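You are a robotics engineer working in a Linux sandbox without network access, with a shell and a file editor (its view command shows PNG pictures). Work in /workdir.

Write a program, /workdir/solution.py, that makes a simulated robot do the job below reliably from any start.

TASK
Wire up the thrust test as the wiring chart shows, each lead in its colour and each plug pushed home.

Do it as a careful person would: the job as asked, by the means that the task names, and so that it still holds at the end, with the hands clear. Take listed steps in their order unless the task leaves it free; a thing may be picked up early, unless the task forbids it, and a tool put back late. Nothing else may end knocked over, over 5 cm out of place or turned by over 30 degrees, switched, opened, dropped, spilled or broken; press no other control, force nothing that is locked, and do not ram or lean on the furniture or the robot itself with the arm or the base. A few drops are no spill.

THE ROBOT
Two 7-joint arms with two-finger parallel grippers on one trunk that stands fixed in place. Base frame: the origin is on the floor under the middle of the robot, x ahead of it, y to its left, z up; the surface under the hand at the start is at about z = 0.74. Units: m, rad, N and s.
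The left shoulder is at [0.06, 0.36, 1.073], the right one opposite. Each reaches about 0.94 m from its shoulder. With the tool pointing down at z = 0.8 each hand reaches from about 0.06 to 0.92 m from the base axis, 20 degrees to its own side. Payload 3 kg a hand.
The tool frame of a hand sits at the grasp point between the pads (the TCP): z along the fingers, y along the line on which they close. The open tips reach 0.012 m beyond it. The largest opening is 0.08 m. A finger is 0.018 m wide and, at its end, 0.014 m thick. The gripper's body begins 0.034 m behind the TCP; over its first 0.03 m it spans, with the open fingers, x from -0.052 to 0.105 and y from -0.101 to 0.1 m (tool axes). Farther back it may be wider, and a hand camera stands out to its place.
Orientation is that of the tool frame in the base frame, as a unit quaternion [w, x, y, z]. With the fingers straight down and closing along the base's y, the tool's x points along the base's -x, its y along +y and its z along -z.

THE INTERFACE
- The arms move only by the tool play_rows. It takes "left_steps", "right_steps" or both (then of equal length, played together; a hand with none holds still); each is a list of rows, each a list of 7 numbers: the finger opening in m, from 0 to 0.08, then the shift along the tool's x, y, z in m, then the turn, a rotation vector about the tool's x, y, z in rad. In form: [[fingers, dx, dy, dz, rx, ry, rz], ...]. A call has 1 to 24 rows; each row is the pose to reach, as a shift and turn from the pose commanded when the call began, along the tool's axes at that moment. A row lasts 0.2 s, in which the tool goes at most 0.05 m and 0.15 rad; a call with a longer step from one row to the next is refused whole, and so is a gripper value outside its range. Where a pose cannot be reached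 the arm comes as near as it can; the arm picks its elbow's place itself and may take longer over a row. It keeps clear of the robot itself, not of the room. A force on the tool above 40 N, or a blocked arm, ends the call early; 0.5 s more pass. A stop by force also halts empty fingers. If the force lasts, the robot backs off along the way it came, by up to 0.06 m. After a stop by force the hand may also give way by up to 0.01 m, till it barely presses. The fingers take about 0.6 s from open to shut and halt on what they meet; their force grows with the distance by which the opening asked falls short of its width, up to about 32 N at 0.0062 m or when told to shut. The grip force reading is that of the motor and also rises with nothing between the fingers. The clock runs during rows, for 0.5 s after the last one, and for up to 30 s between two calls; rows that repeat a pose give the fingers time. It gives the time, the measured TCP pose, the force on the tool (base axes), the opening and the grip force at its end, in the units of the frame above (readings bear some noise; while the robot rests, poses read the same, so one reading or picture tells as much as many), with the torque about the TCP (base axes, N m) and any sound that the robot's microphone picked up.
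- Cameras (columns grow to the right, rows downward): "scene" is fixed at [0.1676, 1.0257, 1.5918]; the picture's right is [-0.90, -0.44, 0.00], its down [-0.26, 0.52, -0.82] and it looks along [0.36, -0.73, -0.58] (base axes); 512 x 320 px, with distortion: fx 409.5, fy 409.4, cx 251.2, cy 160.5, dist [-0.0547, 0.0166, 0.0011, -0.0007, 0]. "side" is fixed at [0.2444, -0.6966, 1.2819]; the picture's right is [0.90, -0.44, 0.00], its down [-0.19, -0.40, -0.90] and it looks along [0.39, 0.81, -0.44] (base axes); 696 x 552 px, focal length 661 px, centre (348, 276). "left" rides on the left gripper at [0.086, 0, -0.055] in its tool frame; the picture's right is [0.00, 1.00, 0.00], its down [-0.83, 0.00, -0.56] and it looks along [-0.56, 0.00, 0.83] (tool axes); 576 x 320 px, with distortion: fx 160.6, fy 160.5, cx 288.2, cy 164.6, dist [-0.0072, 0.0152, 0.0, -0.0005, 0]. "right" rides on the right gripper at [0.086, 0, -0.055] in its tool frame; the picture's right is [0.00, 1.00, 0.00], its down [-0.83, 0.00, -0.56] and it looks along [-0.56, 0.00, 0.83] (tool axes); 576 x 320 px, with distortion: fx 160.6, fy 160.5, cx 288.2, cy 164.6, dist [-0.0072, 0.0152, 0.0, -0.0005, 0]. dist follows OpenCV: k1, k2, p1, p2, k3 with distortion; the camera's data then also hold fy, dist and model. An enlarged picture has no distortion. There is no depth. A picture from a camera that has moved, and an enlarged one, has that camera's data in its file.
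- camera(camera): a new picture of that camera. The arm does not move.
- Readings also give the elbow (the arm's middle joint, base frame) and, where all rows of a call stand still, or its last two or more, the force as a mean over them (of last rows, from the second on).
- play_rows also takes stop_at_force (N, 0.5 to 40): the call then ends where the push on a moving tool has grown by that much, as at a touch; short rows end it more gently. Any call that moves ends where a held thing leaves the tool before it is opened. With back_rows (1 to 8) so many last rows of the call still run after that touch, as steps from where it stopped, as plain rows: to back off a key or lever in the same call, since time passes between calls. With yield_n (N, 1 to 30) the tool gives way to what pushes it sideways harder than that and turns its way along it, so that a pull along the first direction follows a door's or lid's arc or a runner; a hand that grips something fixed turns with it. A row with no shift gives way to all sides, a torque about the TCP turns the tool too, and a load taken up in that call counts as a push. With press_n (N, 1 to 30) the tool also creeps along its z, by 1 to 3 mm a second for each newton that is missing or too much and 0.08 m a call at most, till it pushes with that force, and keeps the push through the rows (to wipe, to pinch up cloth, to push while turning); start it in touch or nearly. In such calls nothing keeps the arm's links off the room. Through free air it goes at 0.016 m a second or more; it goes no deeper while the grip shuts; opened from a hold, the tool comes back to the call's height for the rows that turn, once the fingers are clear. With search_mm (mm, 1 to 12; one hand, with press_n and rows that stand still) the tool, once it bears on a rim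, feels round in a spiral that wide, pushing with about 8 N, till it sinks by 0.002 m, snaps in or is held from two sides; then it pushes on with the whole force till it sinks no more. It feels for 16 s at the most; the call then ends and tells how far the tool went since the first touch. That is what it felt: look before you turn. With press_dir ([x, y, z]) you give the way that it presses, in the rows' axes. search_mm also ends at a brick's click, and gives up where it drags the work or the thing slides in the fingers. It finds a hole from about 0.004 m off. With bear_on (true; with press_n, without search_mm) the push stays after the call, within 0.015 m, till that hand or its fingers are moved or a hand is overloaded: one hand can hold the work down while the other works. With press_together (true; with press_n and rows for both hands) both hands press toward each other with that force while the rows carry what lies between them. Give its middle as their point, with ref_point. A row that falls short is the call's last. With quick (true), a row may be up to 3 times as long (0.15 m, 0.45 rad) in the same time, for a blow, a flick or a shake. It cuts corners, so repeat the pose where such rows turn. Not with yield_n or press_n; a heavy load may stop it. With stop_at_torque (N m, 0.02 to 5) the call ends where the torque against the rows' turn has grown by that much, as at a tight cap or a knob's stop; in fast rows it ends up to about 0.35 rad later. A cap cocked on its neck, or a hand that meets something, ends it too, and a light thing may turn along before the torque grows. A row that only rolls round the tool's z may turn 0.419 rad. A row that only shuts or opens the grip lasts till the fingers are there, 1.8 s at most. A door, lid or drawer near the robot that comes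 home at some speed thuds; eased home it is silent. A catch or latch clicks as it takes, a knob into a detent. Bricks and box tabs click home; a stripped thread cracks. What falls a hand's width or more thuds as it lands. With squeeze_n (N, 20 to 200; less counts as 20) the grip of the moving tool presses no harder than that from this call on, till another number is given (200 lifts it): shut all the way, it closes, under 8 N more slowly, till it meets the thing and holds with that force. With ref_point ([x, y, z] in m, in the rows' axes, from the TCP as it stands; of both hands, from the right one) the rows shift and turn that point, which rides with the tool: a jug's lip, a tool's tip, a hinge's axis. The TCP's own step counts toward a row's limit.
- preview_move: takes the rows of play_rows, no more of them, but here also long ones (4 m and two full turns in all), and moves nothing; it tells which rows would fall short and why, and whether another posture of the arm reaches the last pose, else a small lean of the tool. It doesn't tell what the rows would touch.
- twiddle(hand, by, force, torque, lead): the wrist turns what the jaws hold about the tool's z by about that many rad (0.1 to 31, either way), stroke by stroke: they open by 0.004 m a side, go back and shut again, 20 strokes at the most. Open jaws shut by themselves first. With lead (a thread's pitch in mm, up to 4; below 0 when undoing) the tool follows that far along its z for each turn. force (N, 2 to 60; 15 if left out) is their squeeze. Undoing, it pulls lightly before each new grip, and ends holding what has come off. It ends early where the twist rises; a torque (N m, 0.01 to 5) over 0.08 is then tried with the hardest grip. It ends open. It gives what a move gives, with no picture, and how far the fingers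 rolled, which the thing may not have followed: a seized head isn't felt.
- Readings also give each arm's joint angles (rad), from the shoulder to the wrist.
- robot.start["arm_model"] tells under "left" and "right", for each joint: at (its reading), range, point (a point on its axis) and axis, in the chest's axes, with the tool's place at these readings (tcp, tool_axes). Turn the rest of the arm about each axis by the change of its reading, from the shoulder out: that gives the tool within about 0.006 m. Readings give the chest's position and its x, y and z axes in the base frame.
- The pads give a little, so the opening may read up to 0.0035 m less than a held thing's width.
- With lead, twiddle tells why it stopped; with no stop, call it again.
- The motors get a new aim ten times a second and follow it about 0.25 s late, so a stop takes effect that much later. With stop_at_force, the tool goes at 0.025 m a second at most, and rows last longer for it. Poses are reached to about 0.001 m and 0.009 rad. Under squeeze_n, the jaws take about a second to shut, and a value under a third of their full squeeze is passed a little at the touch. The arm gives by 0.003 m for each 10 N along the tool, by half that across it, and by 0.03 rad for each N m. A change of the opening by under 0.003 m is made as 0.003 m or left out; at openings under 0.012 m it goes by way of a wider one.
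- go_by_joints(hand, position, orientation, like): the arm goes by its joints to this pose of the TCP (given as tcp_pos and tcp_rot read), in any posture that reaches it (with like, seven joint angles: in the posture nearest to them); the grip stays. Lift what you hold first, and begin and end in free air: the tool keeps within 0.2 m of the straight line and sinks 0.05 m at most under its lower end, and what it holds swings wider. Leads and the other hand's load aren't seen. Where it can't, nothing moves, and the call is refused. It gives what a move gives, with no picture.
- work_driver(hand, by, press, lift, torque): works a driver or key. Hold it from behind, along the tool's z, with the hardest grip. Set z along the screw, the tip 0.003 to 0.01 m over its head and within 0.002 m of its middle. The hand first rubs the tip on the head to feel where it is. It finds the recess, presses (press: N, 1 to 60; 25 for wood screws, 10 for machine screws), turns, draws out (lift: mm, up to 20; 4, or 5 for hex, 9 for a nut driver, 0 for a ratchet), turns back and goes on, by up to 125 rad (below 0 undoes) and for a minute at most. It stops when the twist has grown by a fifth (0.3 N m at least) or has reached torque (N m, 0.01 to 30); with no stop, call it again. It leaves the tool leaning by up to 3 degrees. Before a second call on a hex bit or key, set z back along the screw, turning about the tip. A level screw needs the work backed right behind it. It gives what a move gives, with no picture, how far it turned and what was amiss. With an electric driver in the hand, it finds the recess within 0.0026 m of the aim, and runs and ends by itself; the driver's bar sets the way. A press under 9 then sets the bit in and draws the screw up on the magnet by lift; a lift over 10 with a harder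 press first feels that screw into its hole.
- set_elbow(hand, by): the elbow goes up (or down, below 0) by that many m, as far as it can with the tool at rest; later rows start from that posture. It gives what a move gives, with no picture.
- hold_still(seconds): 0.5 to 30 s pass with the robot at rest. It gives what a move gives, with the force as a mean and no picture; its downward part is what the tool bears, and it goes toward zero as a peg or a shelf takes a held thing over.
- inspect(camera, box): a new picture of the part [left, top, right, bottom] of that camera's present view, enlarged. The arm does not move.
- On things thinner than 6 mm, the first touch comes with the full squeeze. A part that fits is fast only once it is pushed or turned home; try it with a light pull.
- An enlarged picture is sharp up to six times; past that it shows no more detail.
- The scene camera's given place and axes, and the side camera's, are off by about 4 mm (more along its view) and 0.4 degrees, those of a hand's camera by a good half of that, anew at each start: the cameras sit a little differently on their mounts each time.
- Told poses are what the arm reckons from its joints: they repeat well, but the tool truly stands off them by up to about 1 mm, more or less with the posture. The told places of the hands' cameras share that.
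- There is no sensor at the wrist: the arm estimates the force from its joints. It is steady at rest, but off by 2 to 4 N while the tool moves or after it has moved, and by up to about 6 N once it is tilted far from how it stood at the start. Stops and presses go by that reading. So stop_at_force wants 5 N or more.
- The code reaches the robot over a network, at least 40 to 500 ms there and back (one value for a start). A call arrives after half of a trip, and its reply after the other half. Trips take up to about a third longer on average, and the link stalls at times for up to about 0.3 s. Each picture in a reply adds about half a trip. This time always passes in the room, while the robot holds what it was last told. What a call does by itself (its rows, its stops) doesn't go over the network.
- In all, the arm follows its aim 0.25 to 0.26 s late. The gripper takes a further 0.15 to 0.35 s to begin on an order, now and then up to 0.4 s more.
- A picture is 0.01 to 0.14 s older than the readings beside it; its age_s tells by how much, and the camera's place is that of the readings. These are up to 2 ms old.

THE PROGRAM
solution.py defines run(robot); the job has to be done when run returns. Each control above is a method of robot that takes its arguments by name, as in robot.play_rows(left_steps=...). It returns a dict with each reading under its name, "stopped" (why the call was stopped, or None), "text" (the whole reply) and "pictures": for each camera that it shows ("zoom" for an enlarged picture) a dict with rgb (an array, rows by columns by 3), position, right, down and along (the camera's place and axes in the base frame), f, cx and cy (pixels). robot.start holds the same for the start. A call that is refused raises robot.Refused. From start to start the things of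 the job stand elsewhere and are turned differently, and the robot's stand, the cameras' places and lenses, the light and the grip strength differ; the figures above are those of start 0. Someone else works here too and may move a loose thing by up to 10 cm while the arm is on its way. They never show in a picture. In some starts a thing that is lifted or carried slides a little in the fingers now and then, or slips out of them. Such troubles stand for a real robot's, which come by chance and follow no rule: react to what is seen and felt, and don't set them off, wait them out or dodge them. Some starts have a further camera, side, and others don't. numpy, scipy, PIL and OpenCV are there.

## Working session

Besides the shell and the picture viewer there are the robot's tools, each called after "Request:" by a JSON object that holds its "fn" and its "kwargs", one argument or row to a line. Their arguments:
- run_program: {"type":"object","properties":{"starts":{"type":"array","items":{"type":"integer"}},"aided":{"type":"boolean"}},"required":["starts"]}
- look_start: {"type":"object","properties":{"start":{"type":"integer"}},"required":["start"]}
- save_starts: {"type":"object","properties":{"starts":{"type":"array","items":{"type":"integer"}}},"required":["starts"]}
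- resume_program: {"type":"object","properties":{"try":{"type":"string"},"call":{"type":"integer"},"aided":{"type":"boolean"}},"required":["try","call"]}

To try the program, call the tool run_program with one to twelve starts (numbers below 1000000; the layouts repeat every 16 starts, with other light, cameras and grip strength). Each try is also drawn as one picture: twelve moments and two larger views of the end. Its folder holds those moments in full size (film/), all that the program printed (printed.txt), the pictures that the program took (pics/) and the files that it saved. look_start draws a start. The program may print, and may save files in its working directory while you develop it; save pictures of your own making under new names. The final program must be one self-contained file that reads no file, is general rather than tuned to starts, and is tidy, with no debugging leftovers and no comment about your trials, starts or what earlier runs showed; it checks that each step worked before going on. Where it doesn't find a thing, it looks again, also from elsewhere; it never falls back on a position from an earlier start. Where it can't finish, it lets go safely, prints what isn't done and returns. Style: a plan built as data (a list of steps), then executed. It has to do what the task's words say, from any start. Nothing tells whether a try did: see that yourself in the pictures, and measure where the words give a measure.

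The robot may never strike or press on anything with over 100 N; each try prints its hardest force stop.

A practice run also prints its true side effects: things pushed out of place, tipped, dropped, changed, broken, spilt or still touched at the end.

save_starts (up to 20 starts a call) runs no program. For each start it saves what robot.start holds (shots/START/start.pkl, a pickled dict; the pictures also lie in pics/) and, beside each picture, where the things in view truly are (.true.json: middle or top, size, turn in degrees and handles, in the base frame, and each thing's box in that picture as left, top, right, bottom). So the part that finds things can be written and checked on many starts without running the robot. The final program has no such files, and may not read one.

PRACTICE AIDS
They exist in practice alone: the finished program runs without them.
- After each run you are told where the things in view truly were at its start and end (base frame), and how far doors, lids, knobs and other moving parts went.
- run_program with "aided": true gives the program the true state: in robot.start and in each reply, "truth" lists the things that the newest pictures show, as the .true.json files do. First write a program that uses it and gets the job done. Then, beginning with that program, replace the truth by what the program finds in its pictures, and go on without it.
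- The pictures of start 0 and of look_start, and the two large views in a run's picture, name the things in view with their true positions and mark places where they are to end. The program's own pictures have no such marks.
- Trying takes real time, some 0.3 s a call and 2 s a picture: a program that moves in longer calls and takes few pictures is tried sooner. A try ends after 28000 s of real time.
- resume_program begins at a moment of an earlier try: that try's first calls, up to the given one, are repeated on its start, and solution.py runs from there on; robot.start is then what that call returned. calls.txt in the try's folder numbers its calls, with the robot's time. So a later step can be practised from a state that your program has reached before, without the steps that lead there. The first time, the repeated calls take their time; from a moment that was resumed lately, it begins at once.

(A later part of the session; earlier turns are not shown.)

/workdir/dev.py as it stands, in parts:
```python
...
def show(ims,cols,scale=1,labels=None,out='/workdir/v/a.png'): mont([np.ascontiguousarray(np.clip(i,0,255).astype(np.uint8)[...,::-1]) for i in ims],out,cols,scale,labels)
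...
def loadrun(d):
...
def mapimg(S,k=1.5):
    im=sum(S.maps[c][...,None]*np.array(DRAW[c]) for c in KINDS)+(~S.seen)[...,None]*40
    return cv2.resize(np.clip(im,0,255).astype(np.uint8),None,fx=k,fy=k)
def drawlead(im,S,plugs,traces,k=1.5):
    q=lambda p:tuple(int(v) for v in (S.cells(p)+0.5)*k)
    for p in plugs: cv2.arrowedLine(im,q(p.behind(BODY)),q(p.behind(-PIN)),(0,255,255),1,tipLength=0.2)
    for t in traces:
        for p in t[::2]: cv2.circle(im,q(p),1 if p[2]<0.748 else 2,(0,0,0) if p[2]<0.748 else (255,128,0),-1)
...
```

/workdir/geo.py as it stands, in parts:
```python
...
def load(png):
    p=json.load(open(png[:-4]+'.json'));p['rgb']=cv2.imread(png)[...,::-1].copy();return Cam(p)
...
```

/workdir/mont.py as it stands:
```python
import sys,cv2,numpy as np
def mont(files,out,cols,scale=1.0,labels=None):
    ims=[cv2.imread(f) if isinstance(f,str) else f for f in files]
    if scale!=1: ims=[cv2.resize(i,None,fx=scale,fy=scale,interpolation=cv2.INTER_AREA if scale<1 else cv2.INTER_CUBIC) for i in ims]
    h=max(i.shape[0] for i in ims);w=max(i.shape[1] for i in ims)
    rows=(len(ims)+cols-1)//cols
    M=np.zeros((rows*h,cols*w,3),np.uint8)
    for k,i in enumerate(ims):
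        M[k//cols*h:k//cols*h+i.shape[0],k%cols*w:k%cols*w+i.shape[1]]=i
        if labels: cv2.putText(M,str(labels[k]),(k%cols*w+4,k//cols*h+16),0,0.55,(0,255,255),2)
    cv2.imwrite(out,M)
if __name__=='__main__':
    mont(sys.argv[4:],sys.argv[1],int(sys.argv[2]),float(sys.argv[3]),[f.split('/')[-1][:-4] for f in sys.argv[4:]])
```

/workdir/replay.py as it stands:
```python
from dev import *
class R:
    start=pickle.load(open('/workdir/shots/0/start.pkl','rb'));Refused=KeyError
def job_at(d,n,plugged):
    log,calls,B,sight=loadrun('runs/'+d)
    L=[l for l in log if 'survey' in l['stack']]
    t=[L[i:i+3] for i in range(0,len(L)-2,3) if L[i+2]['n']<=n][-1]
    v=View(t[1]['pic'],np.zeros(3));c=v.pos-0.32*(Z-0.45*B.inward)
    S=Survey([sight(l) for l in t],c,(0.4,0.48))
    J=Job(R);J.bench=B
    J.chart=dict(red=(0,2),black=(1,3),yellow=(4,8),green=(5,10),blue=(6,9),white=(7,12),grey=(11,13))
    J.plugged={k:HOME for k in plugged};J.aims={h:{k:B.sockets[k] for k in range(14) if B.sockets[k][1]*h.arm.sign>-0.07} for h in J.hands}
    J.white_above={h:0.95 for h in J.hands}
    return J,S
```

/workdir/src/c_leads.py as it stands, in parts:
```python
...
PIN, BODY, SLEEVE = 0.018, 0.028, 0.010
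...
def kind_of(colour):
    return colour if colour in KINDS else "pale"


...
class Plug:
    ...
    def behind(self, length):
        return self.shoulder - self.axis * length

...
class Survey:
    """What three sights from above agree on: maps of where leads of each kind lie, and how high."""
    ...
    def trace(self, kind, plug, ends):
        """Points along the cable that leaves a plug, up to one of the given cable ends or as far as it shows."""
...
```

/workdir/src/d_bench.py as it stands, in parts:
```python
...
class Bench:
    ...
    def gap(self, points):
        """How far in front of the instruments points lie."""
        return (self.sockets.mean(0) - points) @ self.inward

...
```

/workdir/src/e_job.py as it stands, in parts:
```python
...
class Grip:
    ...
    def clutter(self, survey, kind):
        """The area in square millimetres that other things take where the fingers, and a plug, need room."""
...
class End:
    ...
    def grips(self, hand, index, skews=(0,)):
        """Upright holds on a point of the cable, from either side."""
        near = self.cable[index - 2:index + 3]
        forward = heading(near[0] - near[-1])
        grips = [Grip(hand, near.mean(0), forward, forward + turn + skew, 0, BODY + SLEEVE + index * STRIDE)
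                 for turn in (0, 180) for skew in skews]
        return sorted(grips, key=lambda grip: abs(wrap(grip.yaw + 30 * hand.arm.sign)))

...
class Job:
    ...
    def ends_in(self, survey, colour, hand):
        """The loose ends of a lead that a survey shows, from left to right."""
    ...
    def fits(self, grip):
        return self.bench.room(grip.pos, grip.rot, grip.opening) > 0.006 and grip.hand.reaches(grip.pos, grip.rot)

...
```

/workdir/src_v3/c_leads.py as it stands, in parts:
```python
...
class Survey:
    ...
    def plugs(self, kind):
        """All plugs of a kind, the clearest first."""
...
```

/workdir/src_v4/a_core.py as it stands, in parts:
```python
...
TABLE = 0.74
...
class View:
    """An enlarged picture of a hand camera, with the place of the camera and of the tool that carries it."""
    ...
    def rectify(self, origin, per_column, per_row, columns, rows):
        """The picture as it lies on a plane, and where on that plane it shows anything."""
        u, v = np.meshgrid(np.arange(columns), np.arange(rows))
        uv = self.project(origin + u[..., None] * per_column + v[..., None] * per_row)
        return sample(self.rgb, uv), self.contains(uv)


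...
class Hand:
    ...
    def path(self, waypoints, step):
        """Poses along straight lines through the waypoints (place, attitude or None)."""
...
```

View /workdir/v/a.png

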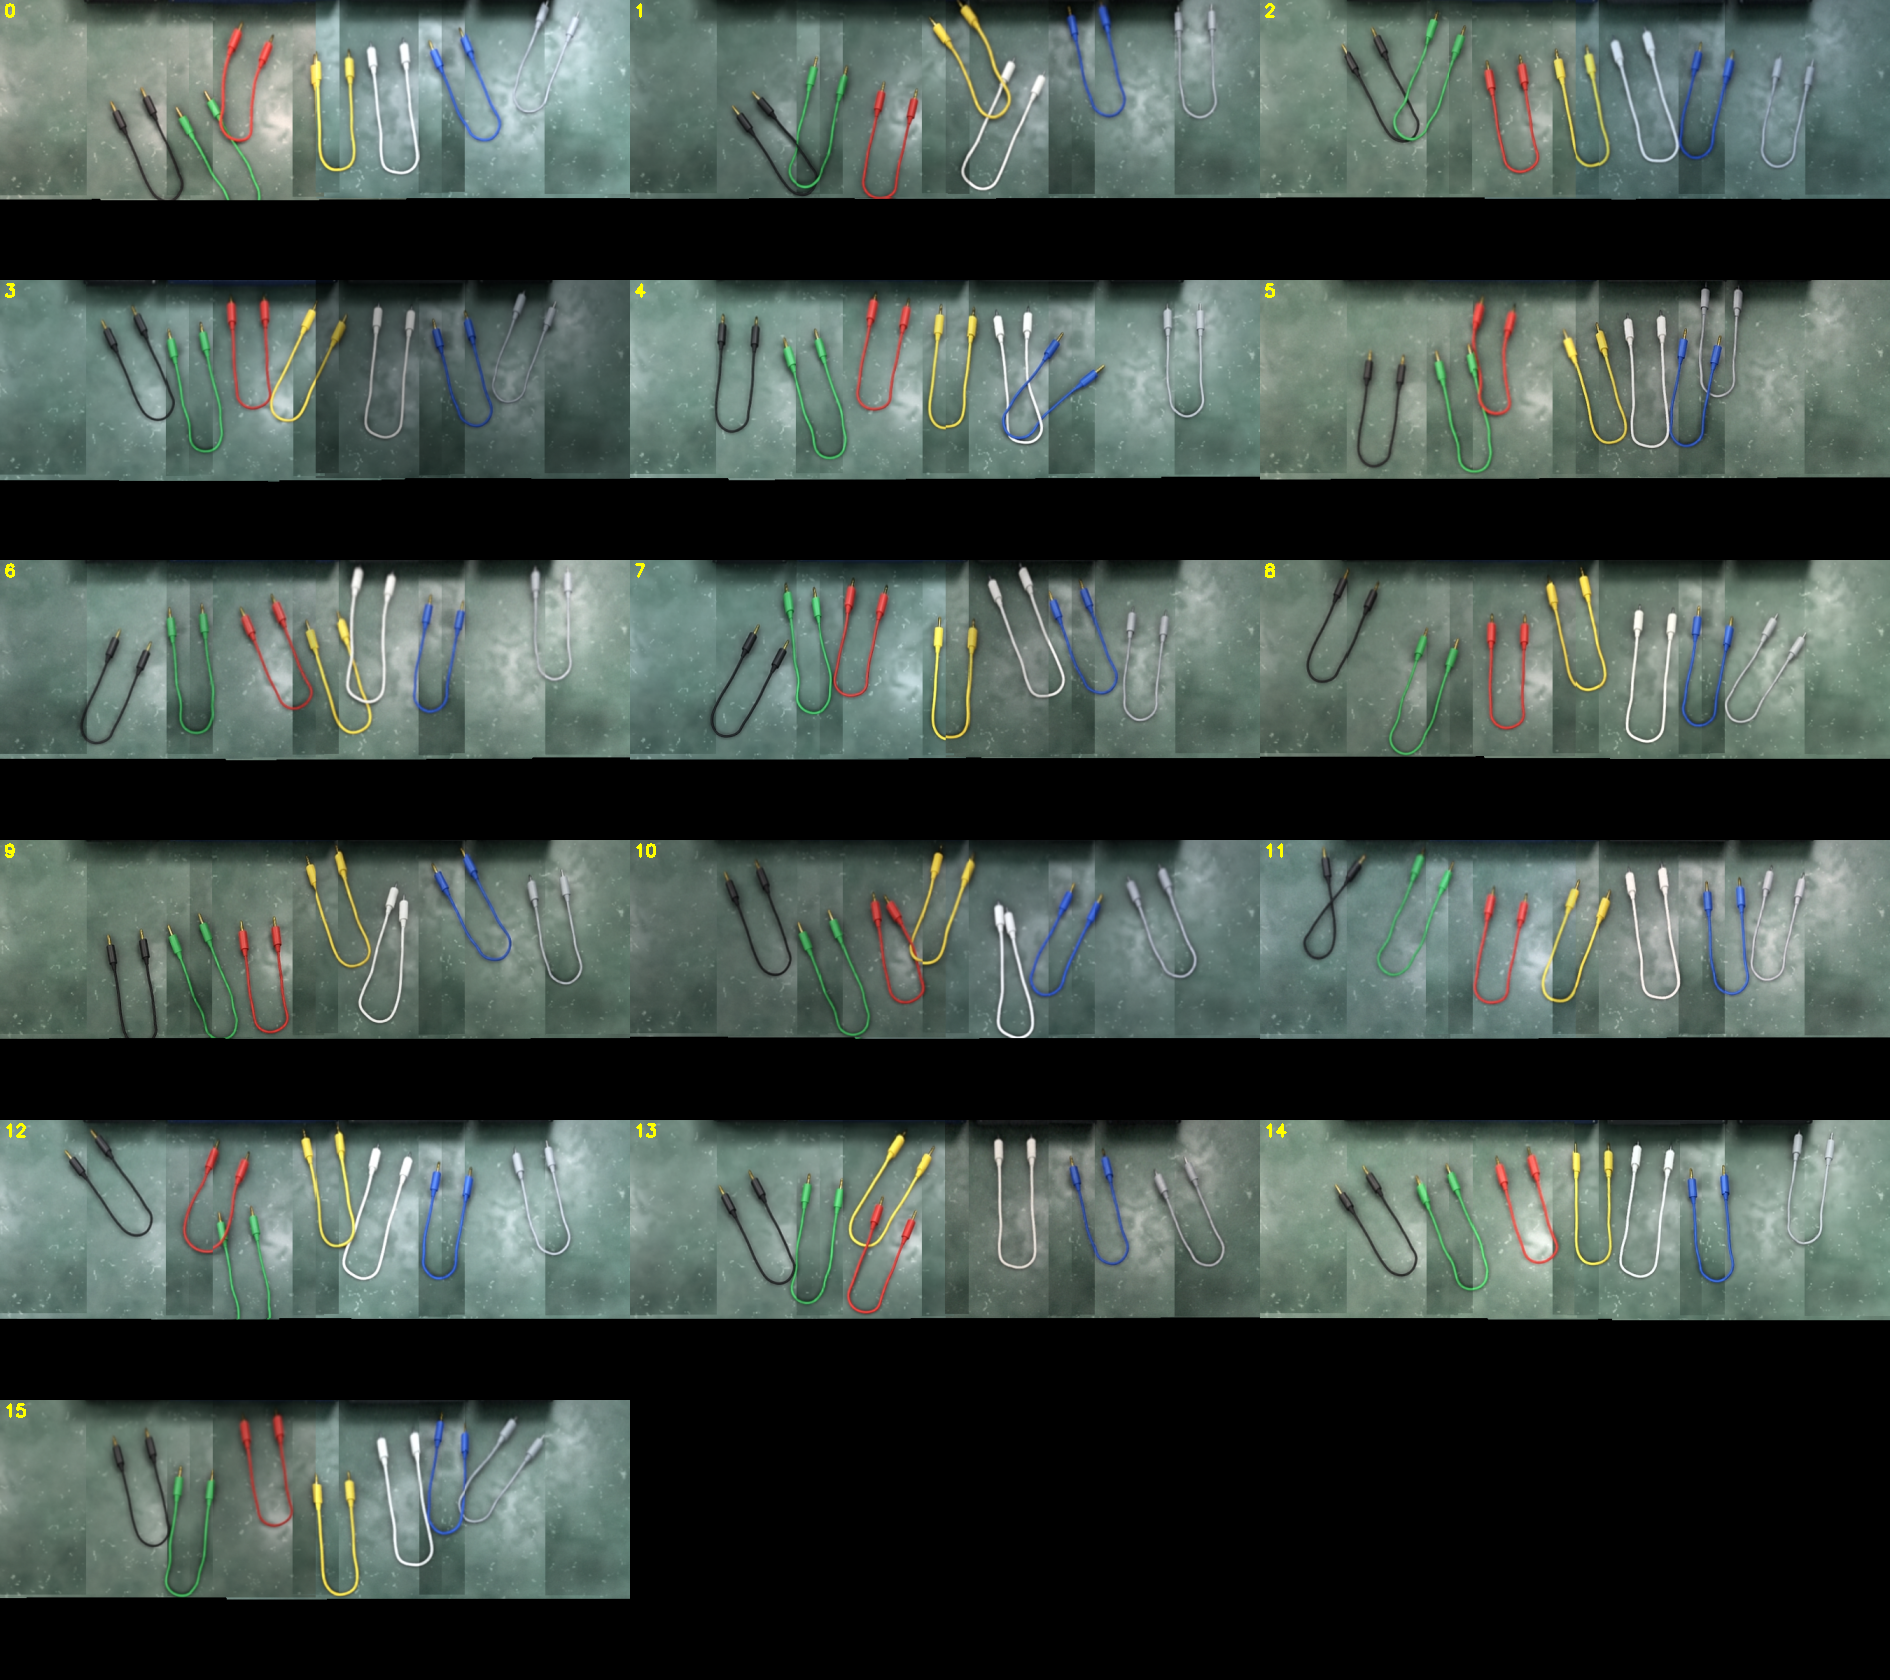

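```bash
cd /workdir && for d in 017_start36 015_start20 013_start4 017_start34 015_start18 013_start2 017_start33 013_start1; do echo $d; grep "pull back" runs/$d/notes.txt; done; cat > t39.py <<'EOF'
# the middle picture of each survey in a run, between two calls
from dev import *
ims=[];lab=[]
for a in sys.argv[1:]:
    d,lo,hi=a.split(':')
    log=pickle.load(open('runs/'+d+'/log.pkl','rb'))[0]
    L=[l for l in log if 'survey' in l['stack']][1::3]
    for l in L:
        if int(lo)<=l['n']<=int(hi): ims.append(l['pic']['rgb'][::-1,::-1]);lab.append('%s %d'%(d[4:],l['n']))
show(ims[:35],5,0.66,lab)
EOF
python3 t39.py 017_start34:120:200 017_start34:600:900 015_start18:120:180 015_start18:440:700
```

```text
017_start36
[75 103s] grey pull back 0.109 aside 0.006 at 35 of 70, best 35
[97 143s] white pull back 0.103 aside 0.015 at 16 of 89, best 44
[113 173s] yellow pull back 0.103 aside -0.000 at 38 of 75, best 38
[129 205s] red pull back 0.124 aside -0.001 at 37 of 70, best 37
[146 240s] green pull back 0.064 aside 0.041 at 39 of 80, best 39
[162 271s] black pull back 0.086 aside -0.009 at 35 of 70, best 35
015_start20
[75 92s] grey pull back 0.111 aside 0.008 at 35 of 70, best 35
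[96 128s] white pull back 0.102 aside 0.004 at 16 of 89, best 41
[111 154s] yellow pull back 0.102 aside 0.004 at 39 of 75, best 39
[126 182s] red pull back 0.121 aside -0.004 at 36 of 70, best 36
[142 212s] green pull back 0.064 aside 0.038 at 38 of 80, best 38
[157 237s] black pull back 0.085 aside -0.007 at 35 of 70, best 35
013_start4
[75 94s] grey pull back 0.111 aside 0.007 at 35 of 70, best 35
[96 131s] white pull back 0.102 aside 0.008 at 26 of 90, best 47
[111 158s] yellow pull back 0.101 aside 0.000 at 38 of 75, best 38
[126 186s] red pull back 0.121 aside -0.005 at 36 of 70, best 36
[142 216s] green pull back 0.064 aside 0.042 at 39 of 80, best 39
[157 241s] black pull back 0.084 aside -0.007 at 35 of 69, best 35
017_start34
[75 106s] grey pull back 0.063 aside -0.021 at 37 of 70, best 37
[91 138s] blue pull back 0.075 aside -0.026 at 36 of 70, best 36
[107 171s] white pull back 0.104 aside 0.023 at 42 of 89, best 42
[123 205s] yellow pull back 0.072 aside 0.029 at 36 of 75, best 36
[140 239s] red pull back 0.053 aside 0.025 at 34 of 70, best 34
[156 270s] green pull back 0.122 aside -0.042 at 30 of 80, best 43
[172 302s] black pull back 0.097 aside 0.059 at 32 of 69, best 32
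015_start18
[101 120s] grey pull back 0.105 aside -0.070 at 47 of 96, best 47
[116 146s] blue pull back 0.077 aside -0.027 at 40 of 70, best 36
[137 179s] yellow pull back 0.073 aside 0.031 at 37 of 75, best 37
[153 207s] red pull back 0.053 aside 0.022 at 33 of 70, best 33
[168 232s] green pull back 0.123 aside -0.042 at 30 of 80, best 43
[183 257s] black pull back 0.097 aside 0.057 at 38 of 70, best 38
013_start2
[75 103s] grey pull back 0.065 aside -0.022 at 37 of 70, best 37
[90 134s] blue pull back 0.077 aside -0.026 at 36 of 70, best 36
[105 162s] white pull back 0.105 aside 0.027 at 43 of 89, best 43
[120 191s] yellow pull back 0.073 aside 0.033 at 37 of 75, best 37
[136 221s] red pull back 0.054 aside 0.018 at 32 of 70, best 32
[151 248s] green pull back 0.122 aside -0.043 at 30 of 80, best 43
[166 275s] black pull back 0.097 aside 0.056 at 31 of 69, best 31
017_start33
[75 82s] grey pull back 0.139 aside 0.009 at 35 of 70, best 35
[91 112s] blue pull back 0.143 aside 0.013 at 33 of 71, best 33
[107 140s] white pull back 0.058 aside -0.070 at 42 of 96, best 42
[123 168s] yellow pull back 0.142 aside 0.055 at 34 of 74, best 34
[146 207s] green pull back 0.050 aside -0.023 at 29 of 80, best 42
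013_start1
[75 85s] grey pull back 0.142 aside 0.009 at 35 of 70, best 35
[90 112s] blue pull back 0.144 aside 0.017 at 34 of 70, best 34
[105 137s] white pull back 0.058 aside -0.070 at 41 of 96, best 41
[120 163s] yellow pull back 0.144 aside 0.052 at 33 of 75, best 33
[142 198s] green pull back 0.048 aside -0.025 at 30 of 80, best 41
```

View /workdir/v/a.png

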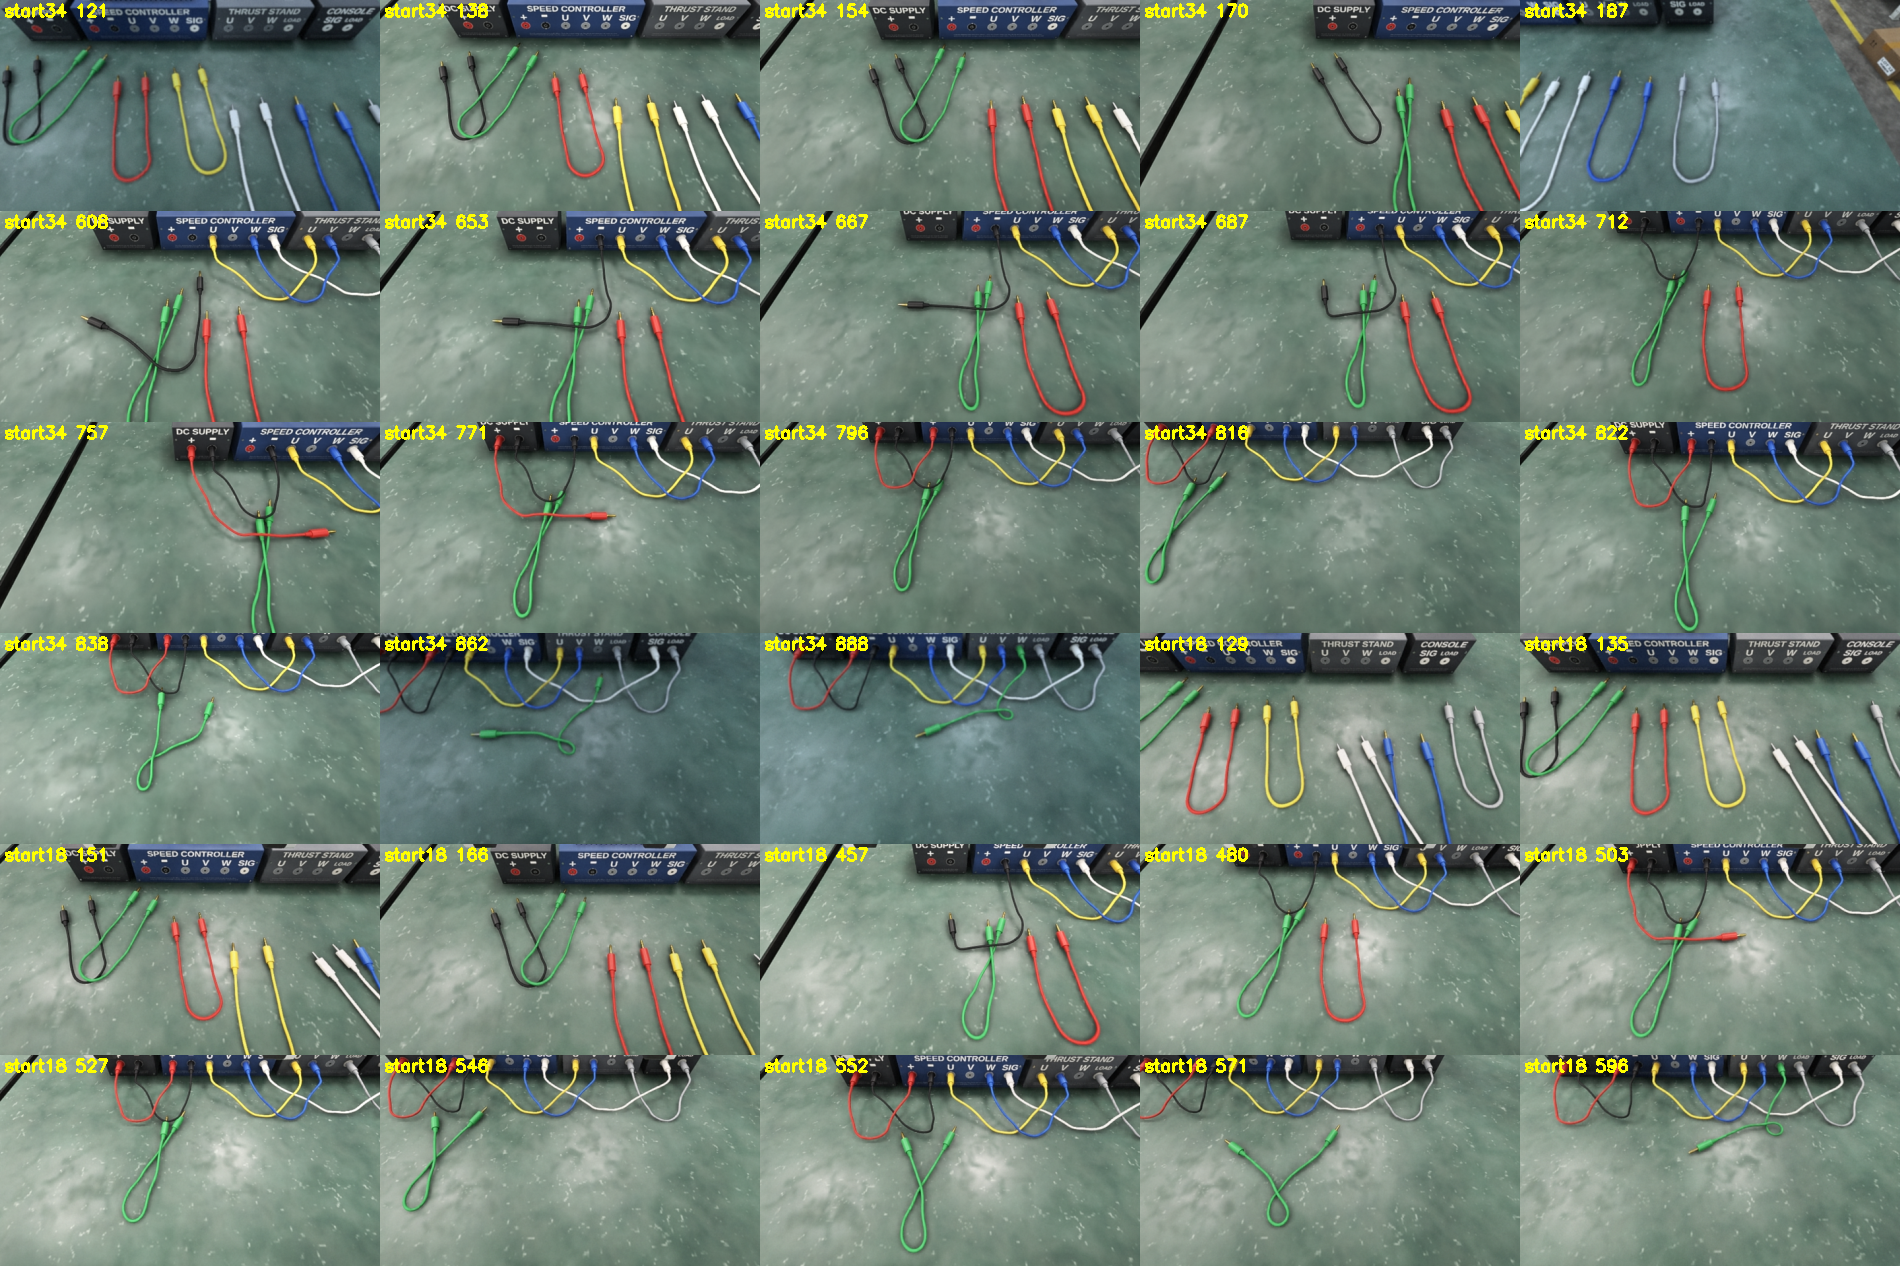

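```bash
cd /workdir && cat > t40.py <<'EOF'
from replay import *
J,S=job_at('017_start36',91,[]);B=J.bench
ends=J.ends_in(S,'blue',J.right)
for e in ends:
    print('gap',B.gap(e.plug.shoulder).round(3),'n',len(e.cable))
    for i in range(2,min(len(e.cable)-2,70),3):
        print('  ',i,B.gap(e.cable[i]).round(3),[(round(g.clutter(S,'blue')),J.fits(g)) for g in e.grips(J.right,i)])
im=mapimg(S,2);drawlead(im,S,[e.plug for e in ends],[e.cable for e in ends],2);ims=[im[::-1,::-1]]
def turning(e,o):
    h=np.degrees(np.unwrap(np.arctan2(*np.diff(e.cable[:,:2],axis=0).T[::-1])))
    return h[-1]-h[0]
for d,n,c in(('017_start34',172,'green'),('017_start34',798,'green'),('017_start34',824,'green'),('017_start34',840,'green'),('015_start18',529,'green'),('015_start18',554,'green'),('016_start27',52,'black')):
    J,S=job_at(d,n,[]);ends=J.ends_in(S,c,J.left)
    print(d,n,[(len(e.cable),round(turning(e,None))) for e in ends])
    im=mapimg(S,2);drawlead(im,S,[e.plug for e in ends],[ends[0].cable[:len(ends[0].cable)//2]] if ends else [],2);ims.append(im[::-1,::-1])
show(ims,4,0.75)
EOF
python3 t40.py
```

```text
gap 0.098 n 70
   2 0.137 [(61, True), (61, True)]
   5 0.146 [(151, True), (151, True)]
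   8 0.156 [(130, True), (130, True)]
   11 0.165 [(153, True), (153, True)]
   14 0.174 [(140, True), (140, True)]
   17 0.183 [(148, True), (148, True)]
   20 0.193 [(115, True), (115, True)]
   23 0.204 [(29, True), (29, True)]
   26 0.214 [(81, True), (81, True)]
   29 0.225 [(122, True), (122, True)]
   32 0.237 [(76, True), (76, True)]
   35 0.246 [(50, True), (50, False)]
   38 0.25 [(72, True), (72, False)]
   41 0.249 [(130, True), (130, True)]
   44 0.243 [(148, True), (148, True)]
   47 0.234 [(128, True), (128, True)]
   50 0.224 [(164, True), (164, True)]
   53 0.214 [(148, True), (148, True)]
   56 0.206 [(20, True), (20, True)]
   59 0.198 [(0, True), (0, True)]
   62 0.19 [(0, True), (0, True)]
   65 0.182 [(0, True), (0, True)]
gap 0.147 n 70
   2 0.175 [(0, True), (0, True)]
   5 0.182 [(0, True), (0, True)]
   8 0.19 [(0, True), (0, True)]
   11 0.198 [(0, True), (0, True)]
   14 0.206 [(36, True), (36, True)]
   17 0.215 [(158, True), (158, True)]
   20 0.225 [(158, True), (158, True)]
   23 0.234 [(146, True), (146, True)]
   26 0.244 [(146, True), (146, True)]
   29 0.249 [(130, True), (130, True)]
   32 0.25 [(76, True), (76, False)]
   35 0.246 [(54, True), (54, False)]
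   38 0.236 [(88, True), (88, True)]
   41 0.225 [(94, True), (94, True)]
   44 0.213 [(65, True), (65, True)]
   47 0.203 [(45, True), (45, True)]
   50 0.193 [(117, True), (117, True)]
   53 0.183 [(142, True), (142, True)]
   56 0.173 [(137, True), (137, True)]
   59 0.164 [(142, True), (142, True)]
   62 0.155 [(140, True), (140, True)]
   65 0.146 [(151, True), (151, True)]
017_start34 172 [(30, -7), (37, -5)]
017_start34 798 [(63, -175), (70, 190)]
017_start34 824 [(80, -207), (79, 200)]
017_start34 840 [(79, -210), (79, -163)]
015_start18 529 [(91, -206), (80, -170)]
015_start18 554 [(79, 130), (80, 230)]
016_start27 52 [(65, -230), (69, -133)]
```

View /workdir/v/a.png

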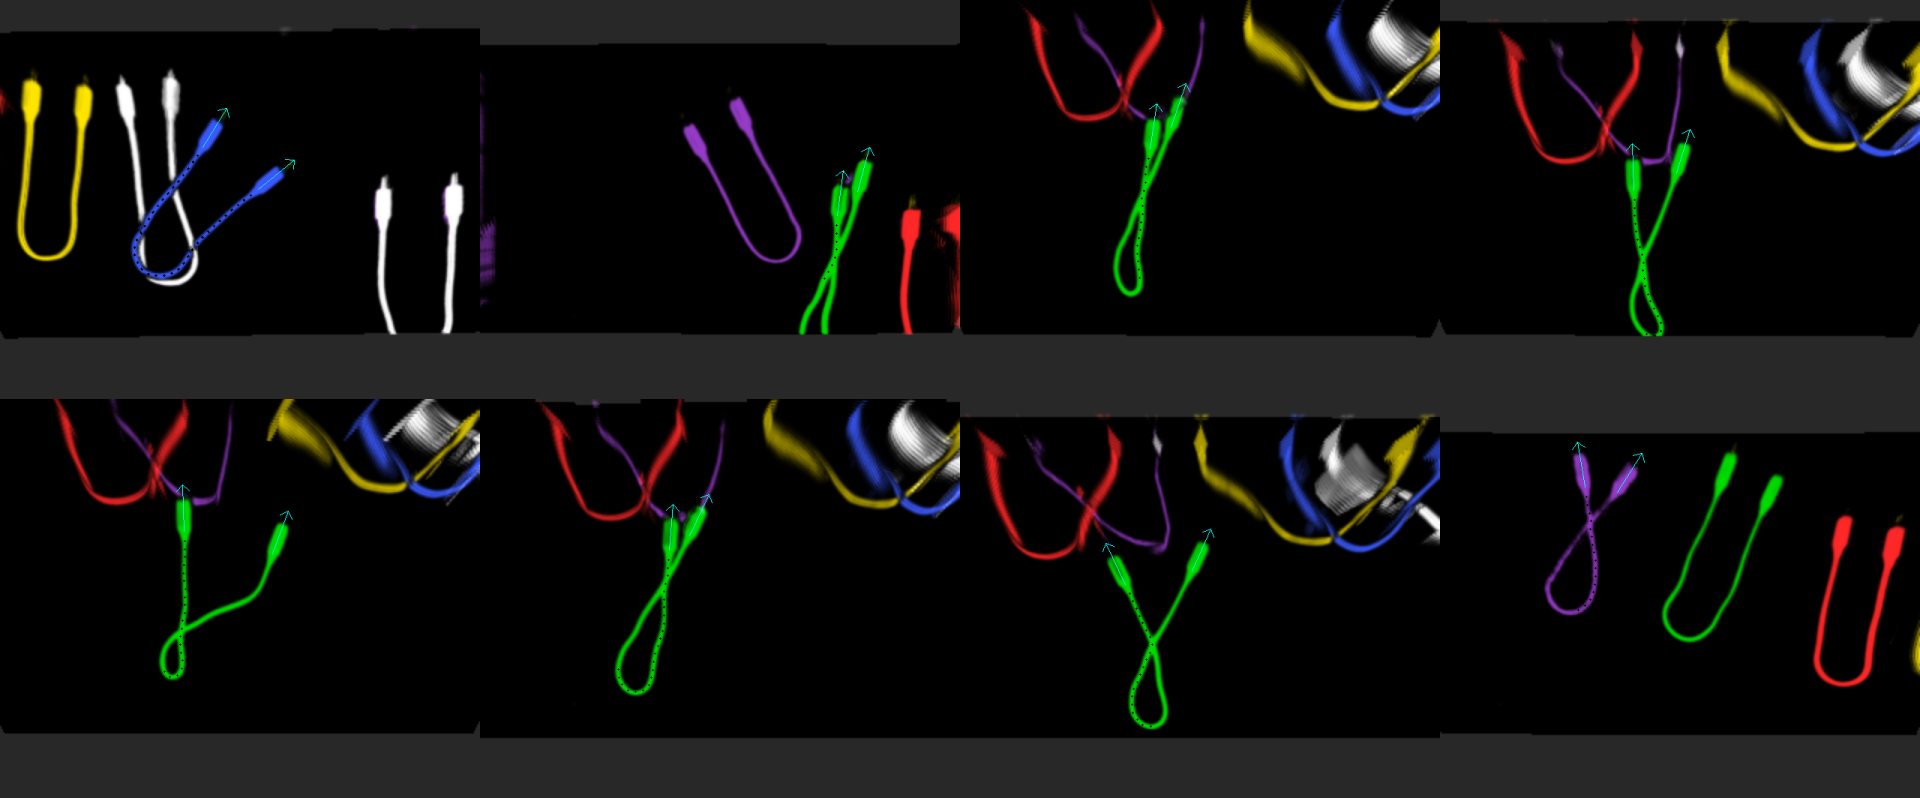

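```bash
cd /workdir && grep "seat green" runs/017_start34/notes.txt runs/015_start18/notes.txt runs/016_start27/notes.txt; cat > t41.py <<'EOF'
# all surveys before a lead's first plug goes in: do its legs meet?
from dev import *
import re,os
ims=[];lab=[];orig=Survey.find_plugs
for d in sys.argv[1:]:
    if not os.path.exists(d+'/notes.txt') or not os.path.exists(d+'/log.pkl'): continue
    log,calls,B,sight=loadrun(d)
    L=[l for l in log if 'survey' in l['stack']]
    T={L[i+2]['n']:L[i:i+3] for i in range(0,len(L)-2,3)}
    done=set();cur=None;todo={}
    for line in open(d+'/notes.txt'):
        m=re.match(r'\[(\d+) .*\] (\w+) -> ',line)
        if m:
            cur=m.group(2)
            if cur not in done: todo[int(m.group(1))]=cur
        if ' push ' in line: done.add(cur)
    for n,c in todo.items():
        if n not in T: continue
        t=T[n];kind=kind_of(c)
        Survey.find_plugs=lambda s,k: orig(s,k) if k==kind else []
        v=View(t[1]['pic'],np.zeros(3));S=Survey([sight(l) for l in t],v.pos-0.32*(Z-0.45*B.inward),(0.4,0.48))
        P=[p for p in S.plugs[kind] if np.linalg.norm(B.sockets-p.shoulder,axis=1).min()>PIN]
        if c=='grey': P=sorted(P,key=S.whiteness)
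        P=P[:2]
        if len(P)<2: continue
        tr=[S.trace(kind,p,[q.behind(BODY+SLEEVE)]) for p,q in(P,P[::-1])]
        D=np.linalg.norm(tr[0][:30,None,:2]-tr[1][:30,:2],axis=-1)
        if D.min()<0.012:
            print(d,n,c,round(D.min()*1000,1),np.unravel_index(D.argmin(),D.shape),flush=True)
            V=View(t[1]['pic'],np.zeros(3));m=(P[0].middle+P[1].middle)/2
            o=m+B.inward*0.05+B.leftward*0.11;o[2]=TABLE+0.003
            ims.append(V.rectify(o,-B.leftward*0.001,-B.inward*0.001,220,280)[0]);lab.append('%s %d %.1f'%(d[-11:].replace('start',''),n,D.min()*1000))
show(ims,8,1,lab)
EOF
time python3 t41.py runs/013_* runs/015_* runs/016_* runs/017_*
```

```text
runs/017_start34/notes.txt:[938 1916s]    seat green out 3.4 share 0.44 [0.44, 0.41, 0.28, 0.03, 0.12]
runs/017_start34/notes.txt:[953 1946s]    seat green out 2.5 share 0.47 [0.47, 0.41, 0.19, 0.03, 0.06]
runs/017_start34/notes.txt:[974 1972s]    seat green out 0.5 share 0.44 [0.44, 0.44, 0.38, 0.12, 0.12]
runs/015_start18/notes.txt:[643 1111s]    seat green out 2.5 share 0.50 [0.5, 0.31, 0.34, 0.06, 0.0]
runs/015_start18/notes.txt:[677 1152s]    seat green out 0.2 share 0.44 [0.44, 0.44, 0.16, 0.09, 0.09]
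runs/016_start27/notes.txt:[872 1956s]    seat green out 0.7 share 0.59 [0.56, 0.59, 0.19, 0.38, 0.28]
runs/016_start27/notes.txt:[893 1984s]    seat green out -0.1 share 0.50 [0.5, 0.41, 0.31, 0.19, 0.12]
runs/013_start0 687 red 1.0 (np.int64(8), np.int64(0))
runs/013_start2 536 green 1.8 (np.int64(11), np.int64(5))
runs/013_start2 565 green 0.1 (np.int64(7), np.int64(2))
runs/013_start2 579 green 1.1 (np.int64(9), np.int64(4))
runs/013_start2 594 green 1.6 (np.int64(9), np.int64(5))
runs/013_start2 609 green 0.1 (np.int64(16), np.int64(12))
runs/013_start2 622 green 0.4 (np.int64(13), np.int64(9))
runs/013_start2 688 green 0.5 (np.int64(12), np.int64(8))
runs/013_start2 703 green 0.5 (np.int64(14), np.int64(10))
runs/013_start2 716 green 0.3 (np.int64(14), np.int64(10))
runs/013_start2 731 green 0.1 (np.int64(19), np.int64(15))
runs/013_start2 745 green 0.5 (np.int64(12), np.int64(8))
runs/013_start2 764 green 0.4 (np.int64(29), np.int64(25))
runs/015_start10 654 red 1.6 (np.int64(1), np.int64(4))
runs/015_start11 475 black 0.0 (np.int64(10), np.int64(7))
runs/015_start13 541 red 2.1 (np.int64(12), np.int64(12))
runs/015_start15 382 blue 0.3 (np.int64(17), np.int64(4))
runs/015_start15 402 blue 2.9 (np.int64(29), np.int64(29))
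runs/015_start18 529 green 0.5 (np.int64(16), np.int64(11))
runs/015_start18 554 green 1.7 (np.int64(29), np.int64(25))
runs/015_start18 573 green 4.4 (np.int64(27), np.int64(23))
runs/015_start20 354 blue 0.8 (np.int64(12), np.int64(6))
runs/016_start27 610 black 0.2 (np.int64(7), np.int64(3))
Still running in the background as job /tmp/bash_jobs.1000/09c4c7c8d25e (pid 8061).
```

View /workdir/v/a.png

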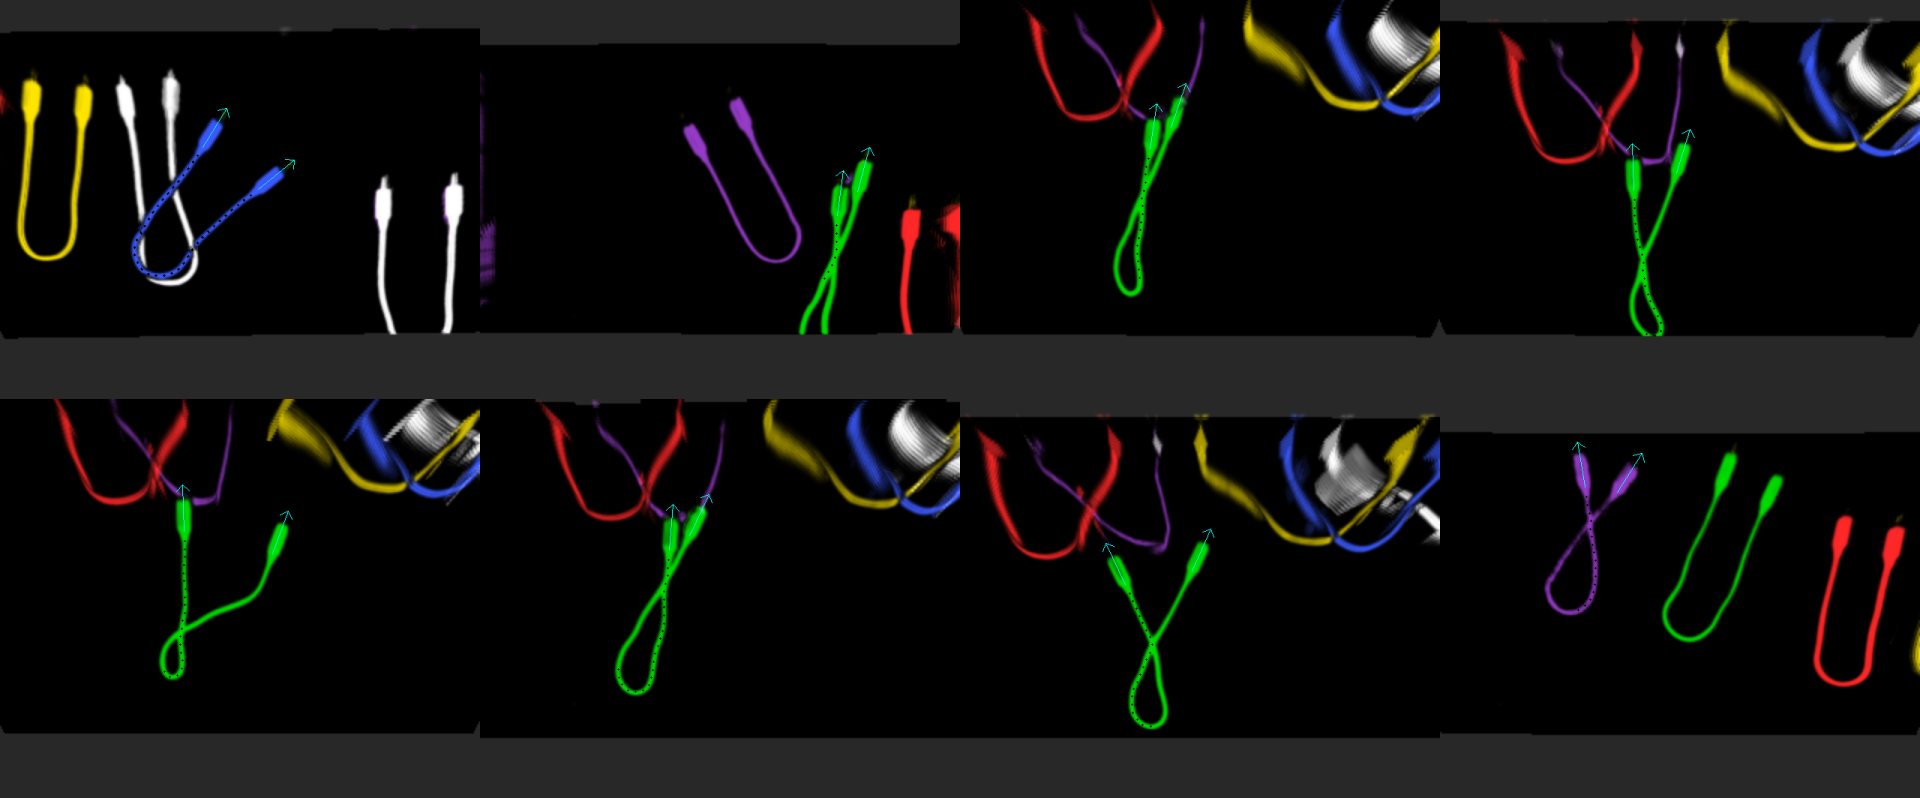

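```bash
cd /workdir && ls && wc -l src/* solution.py && cat /tmp/bash_jobs.1000/09c4c7c8d25e/stdout | tail -40; cat /tmp/bash_jobs.1000/09c4c7c8d25e/rc
```

```text
__pycache__
ba.py
ba2.py
base.py
build.sh
dev.py
devrun.py
ed.py
exp1.py
exp2.py
exp3.py
exp4.py
exp5.py
exp6.py
fing.py
geo.py
last.sh
merge.py
mont.py
pale.pkl
pics
replay.py
runs
shots
sol_v5.py
solution.py
spy.py
src
src_v1
src_v2
src_v3
src_v4
start0
t1.py
t10.py
t11.py
t12.py
t13.py
t14.py
t15.py
t16.py
t17.py
t18.py
t19.py
t2.py
t20.py
t21.py
t22.py
t23.py
t24.py
t25.py
t26.py
t27.py
t28.py
t29.py
t3.py
t30.py
t31.py
t32.py
t33.py
t34.py
t35.py
t36.py
t37.py
t38.py
t39.py
t4.py
t40.py
t41.py
t5.py
t6.py
t7.py
t8.py
t9.py
v
   235 src/a_core.py
   206 src/b_panel.py
   399 src/c_leads.py
    48 src/d_bench.py
   755 src/e_job.py
  1625 solution.py
  3268 total
runs/017_start34/notes.txt:[938 1916s]    seat green out 3.4 share 0.44 [0.44, 0.41, 0.28, 0.03, 0.12]
runs/017_start34/notes.txt:[953 1946s]    seat green out 2.5 share 0.47 [0.47, 0.41, 0.19, 0.03, 0.06]
runs/017_start34/notes.txt:[974 1972s]    seat green out 0.5 share 0.44 [0.44, 0.44, 0.38, 0.12, 0.12]
runs/015_start18/notes.txt:[643 1111s]    seat green out 2.5 share 0.50 [0.5, 0.31, 0.34, 0.06, 0.0]
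runs/015_start18/notes.txt:[677 1152s]    seat green out 0.2 share 0.44 [0.44, 0.44, 0.16, 0.09, 0.09]
runs/016_start27/notes.txt:[872 1956s]    seat green out 0.7 share 0.59 [0.56, 0.59, 0.19, 0.38, 0.28]
runs/016_start27/notes.txt:[893 1984s]    seat green out -0.1 share 0.50 [0.5, 0.41, 0.31, 0.19, 0.12]
runs/013_start0 687 red 1.0 (np.int64(8), np.int64(0))
runs/013_start2 536 green 1.8 (np.int64(11), np.int64(5))
runs/013_start2 565 green 0.1 (np.int64(7), np.int64(2))
runs/013_start2 579 green 1.1 (np.int64(9), np.int64(4))
runs/013_start2 594 green 1.6 (np.int64(9), np.int64(5))
runs/013_start2 609 green 0.1 (np.int64(16), np.int64(12))
runs/013_start2 622 green 0.4 (np.int64(13), np.int64(9))
runs/013_start2 688 green 0.5 (np.int64(12), np.int64(8))
runs/013_start2 703 green 0.5 (np.int64(14), np.int64(10))
runs/013_start2 716 green 0.3 (np.int64(14), np.int64(10))
runs/013_start2 731 green 0.1 (np.int64(19), np.int64(15))
runs/013_start2 745 green 0.5 (np.int64(12), np.int64(8))
runs/013_start2 764 green 0.4 (np.int64(29), np.int64(25))
runs/015_start10 654 red 1.6 (np.int64(1), np.int64(4))
runs/015_start11 475 black 0.0 (np.int64(10), np.int64(7))
runs/015_start13 541 red 2.1 (np.int64(12), np.int64(12))
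runs/015_start15 382 blue 0.3 (np.int64(17), np.int64(4))
runs/015_start15 402 blue 2.9 (np.int64(29), np.int64(29))
runs/015_start18 529 green 0.5 (np.int64(16), np.int64(11))
runs/015_start18 554 green 1.7 (np.int64(29), np.int64(25))
runs/015_start18 573 green 4.4 (np.int64(27), np.int64(23))
runs/015_start20 354 blue 0.8 (np.int64(12), np.int64(6))
runs/016_start27 610 black 0.2 (np.int64(7), np.int64(3))
runs/016_start29 609 blue 1.5 (np.int64(23), np.int64(17))
runs/016_start29 767 red 2.3 (np.int64(11), np.int64(11))
runs/017_start34 798 green 1.1 (np.int64(7), np.int64(14))
runs/017_start34 824 green 1.8 (np.int64(20), np.int64(14))
runs/017_start34 840 green 2.3 (np.int64(29), np.int64(23))
runs/017_start36 503 blue 1.0 (np.int64(5), np.int64(1))
runs/017_start36 513 blue 0.3 (np.int64(4), np.int64(3))
0
```

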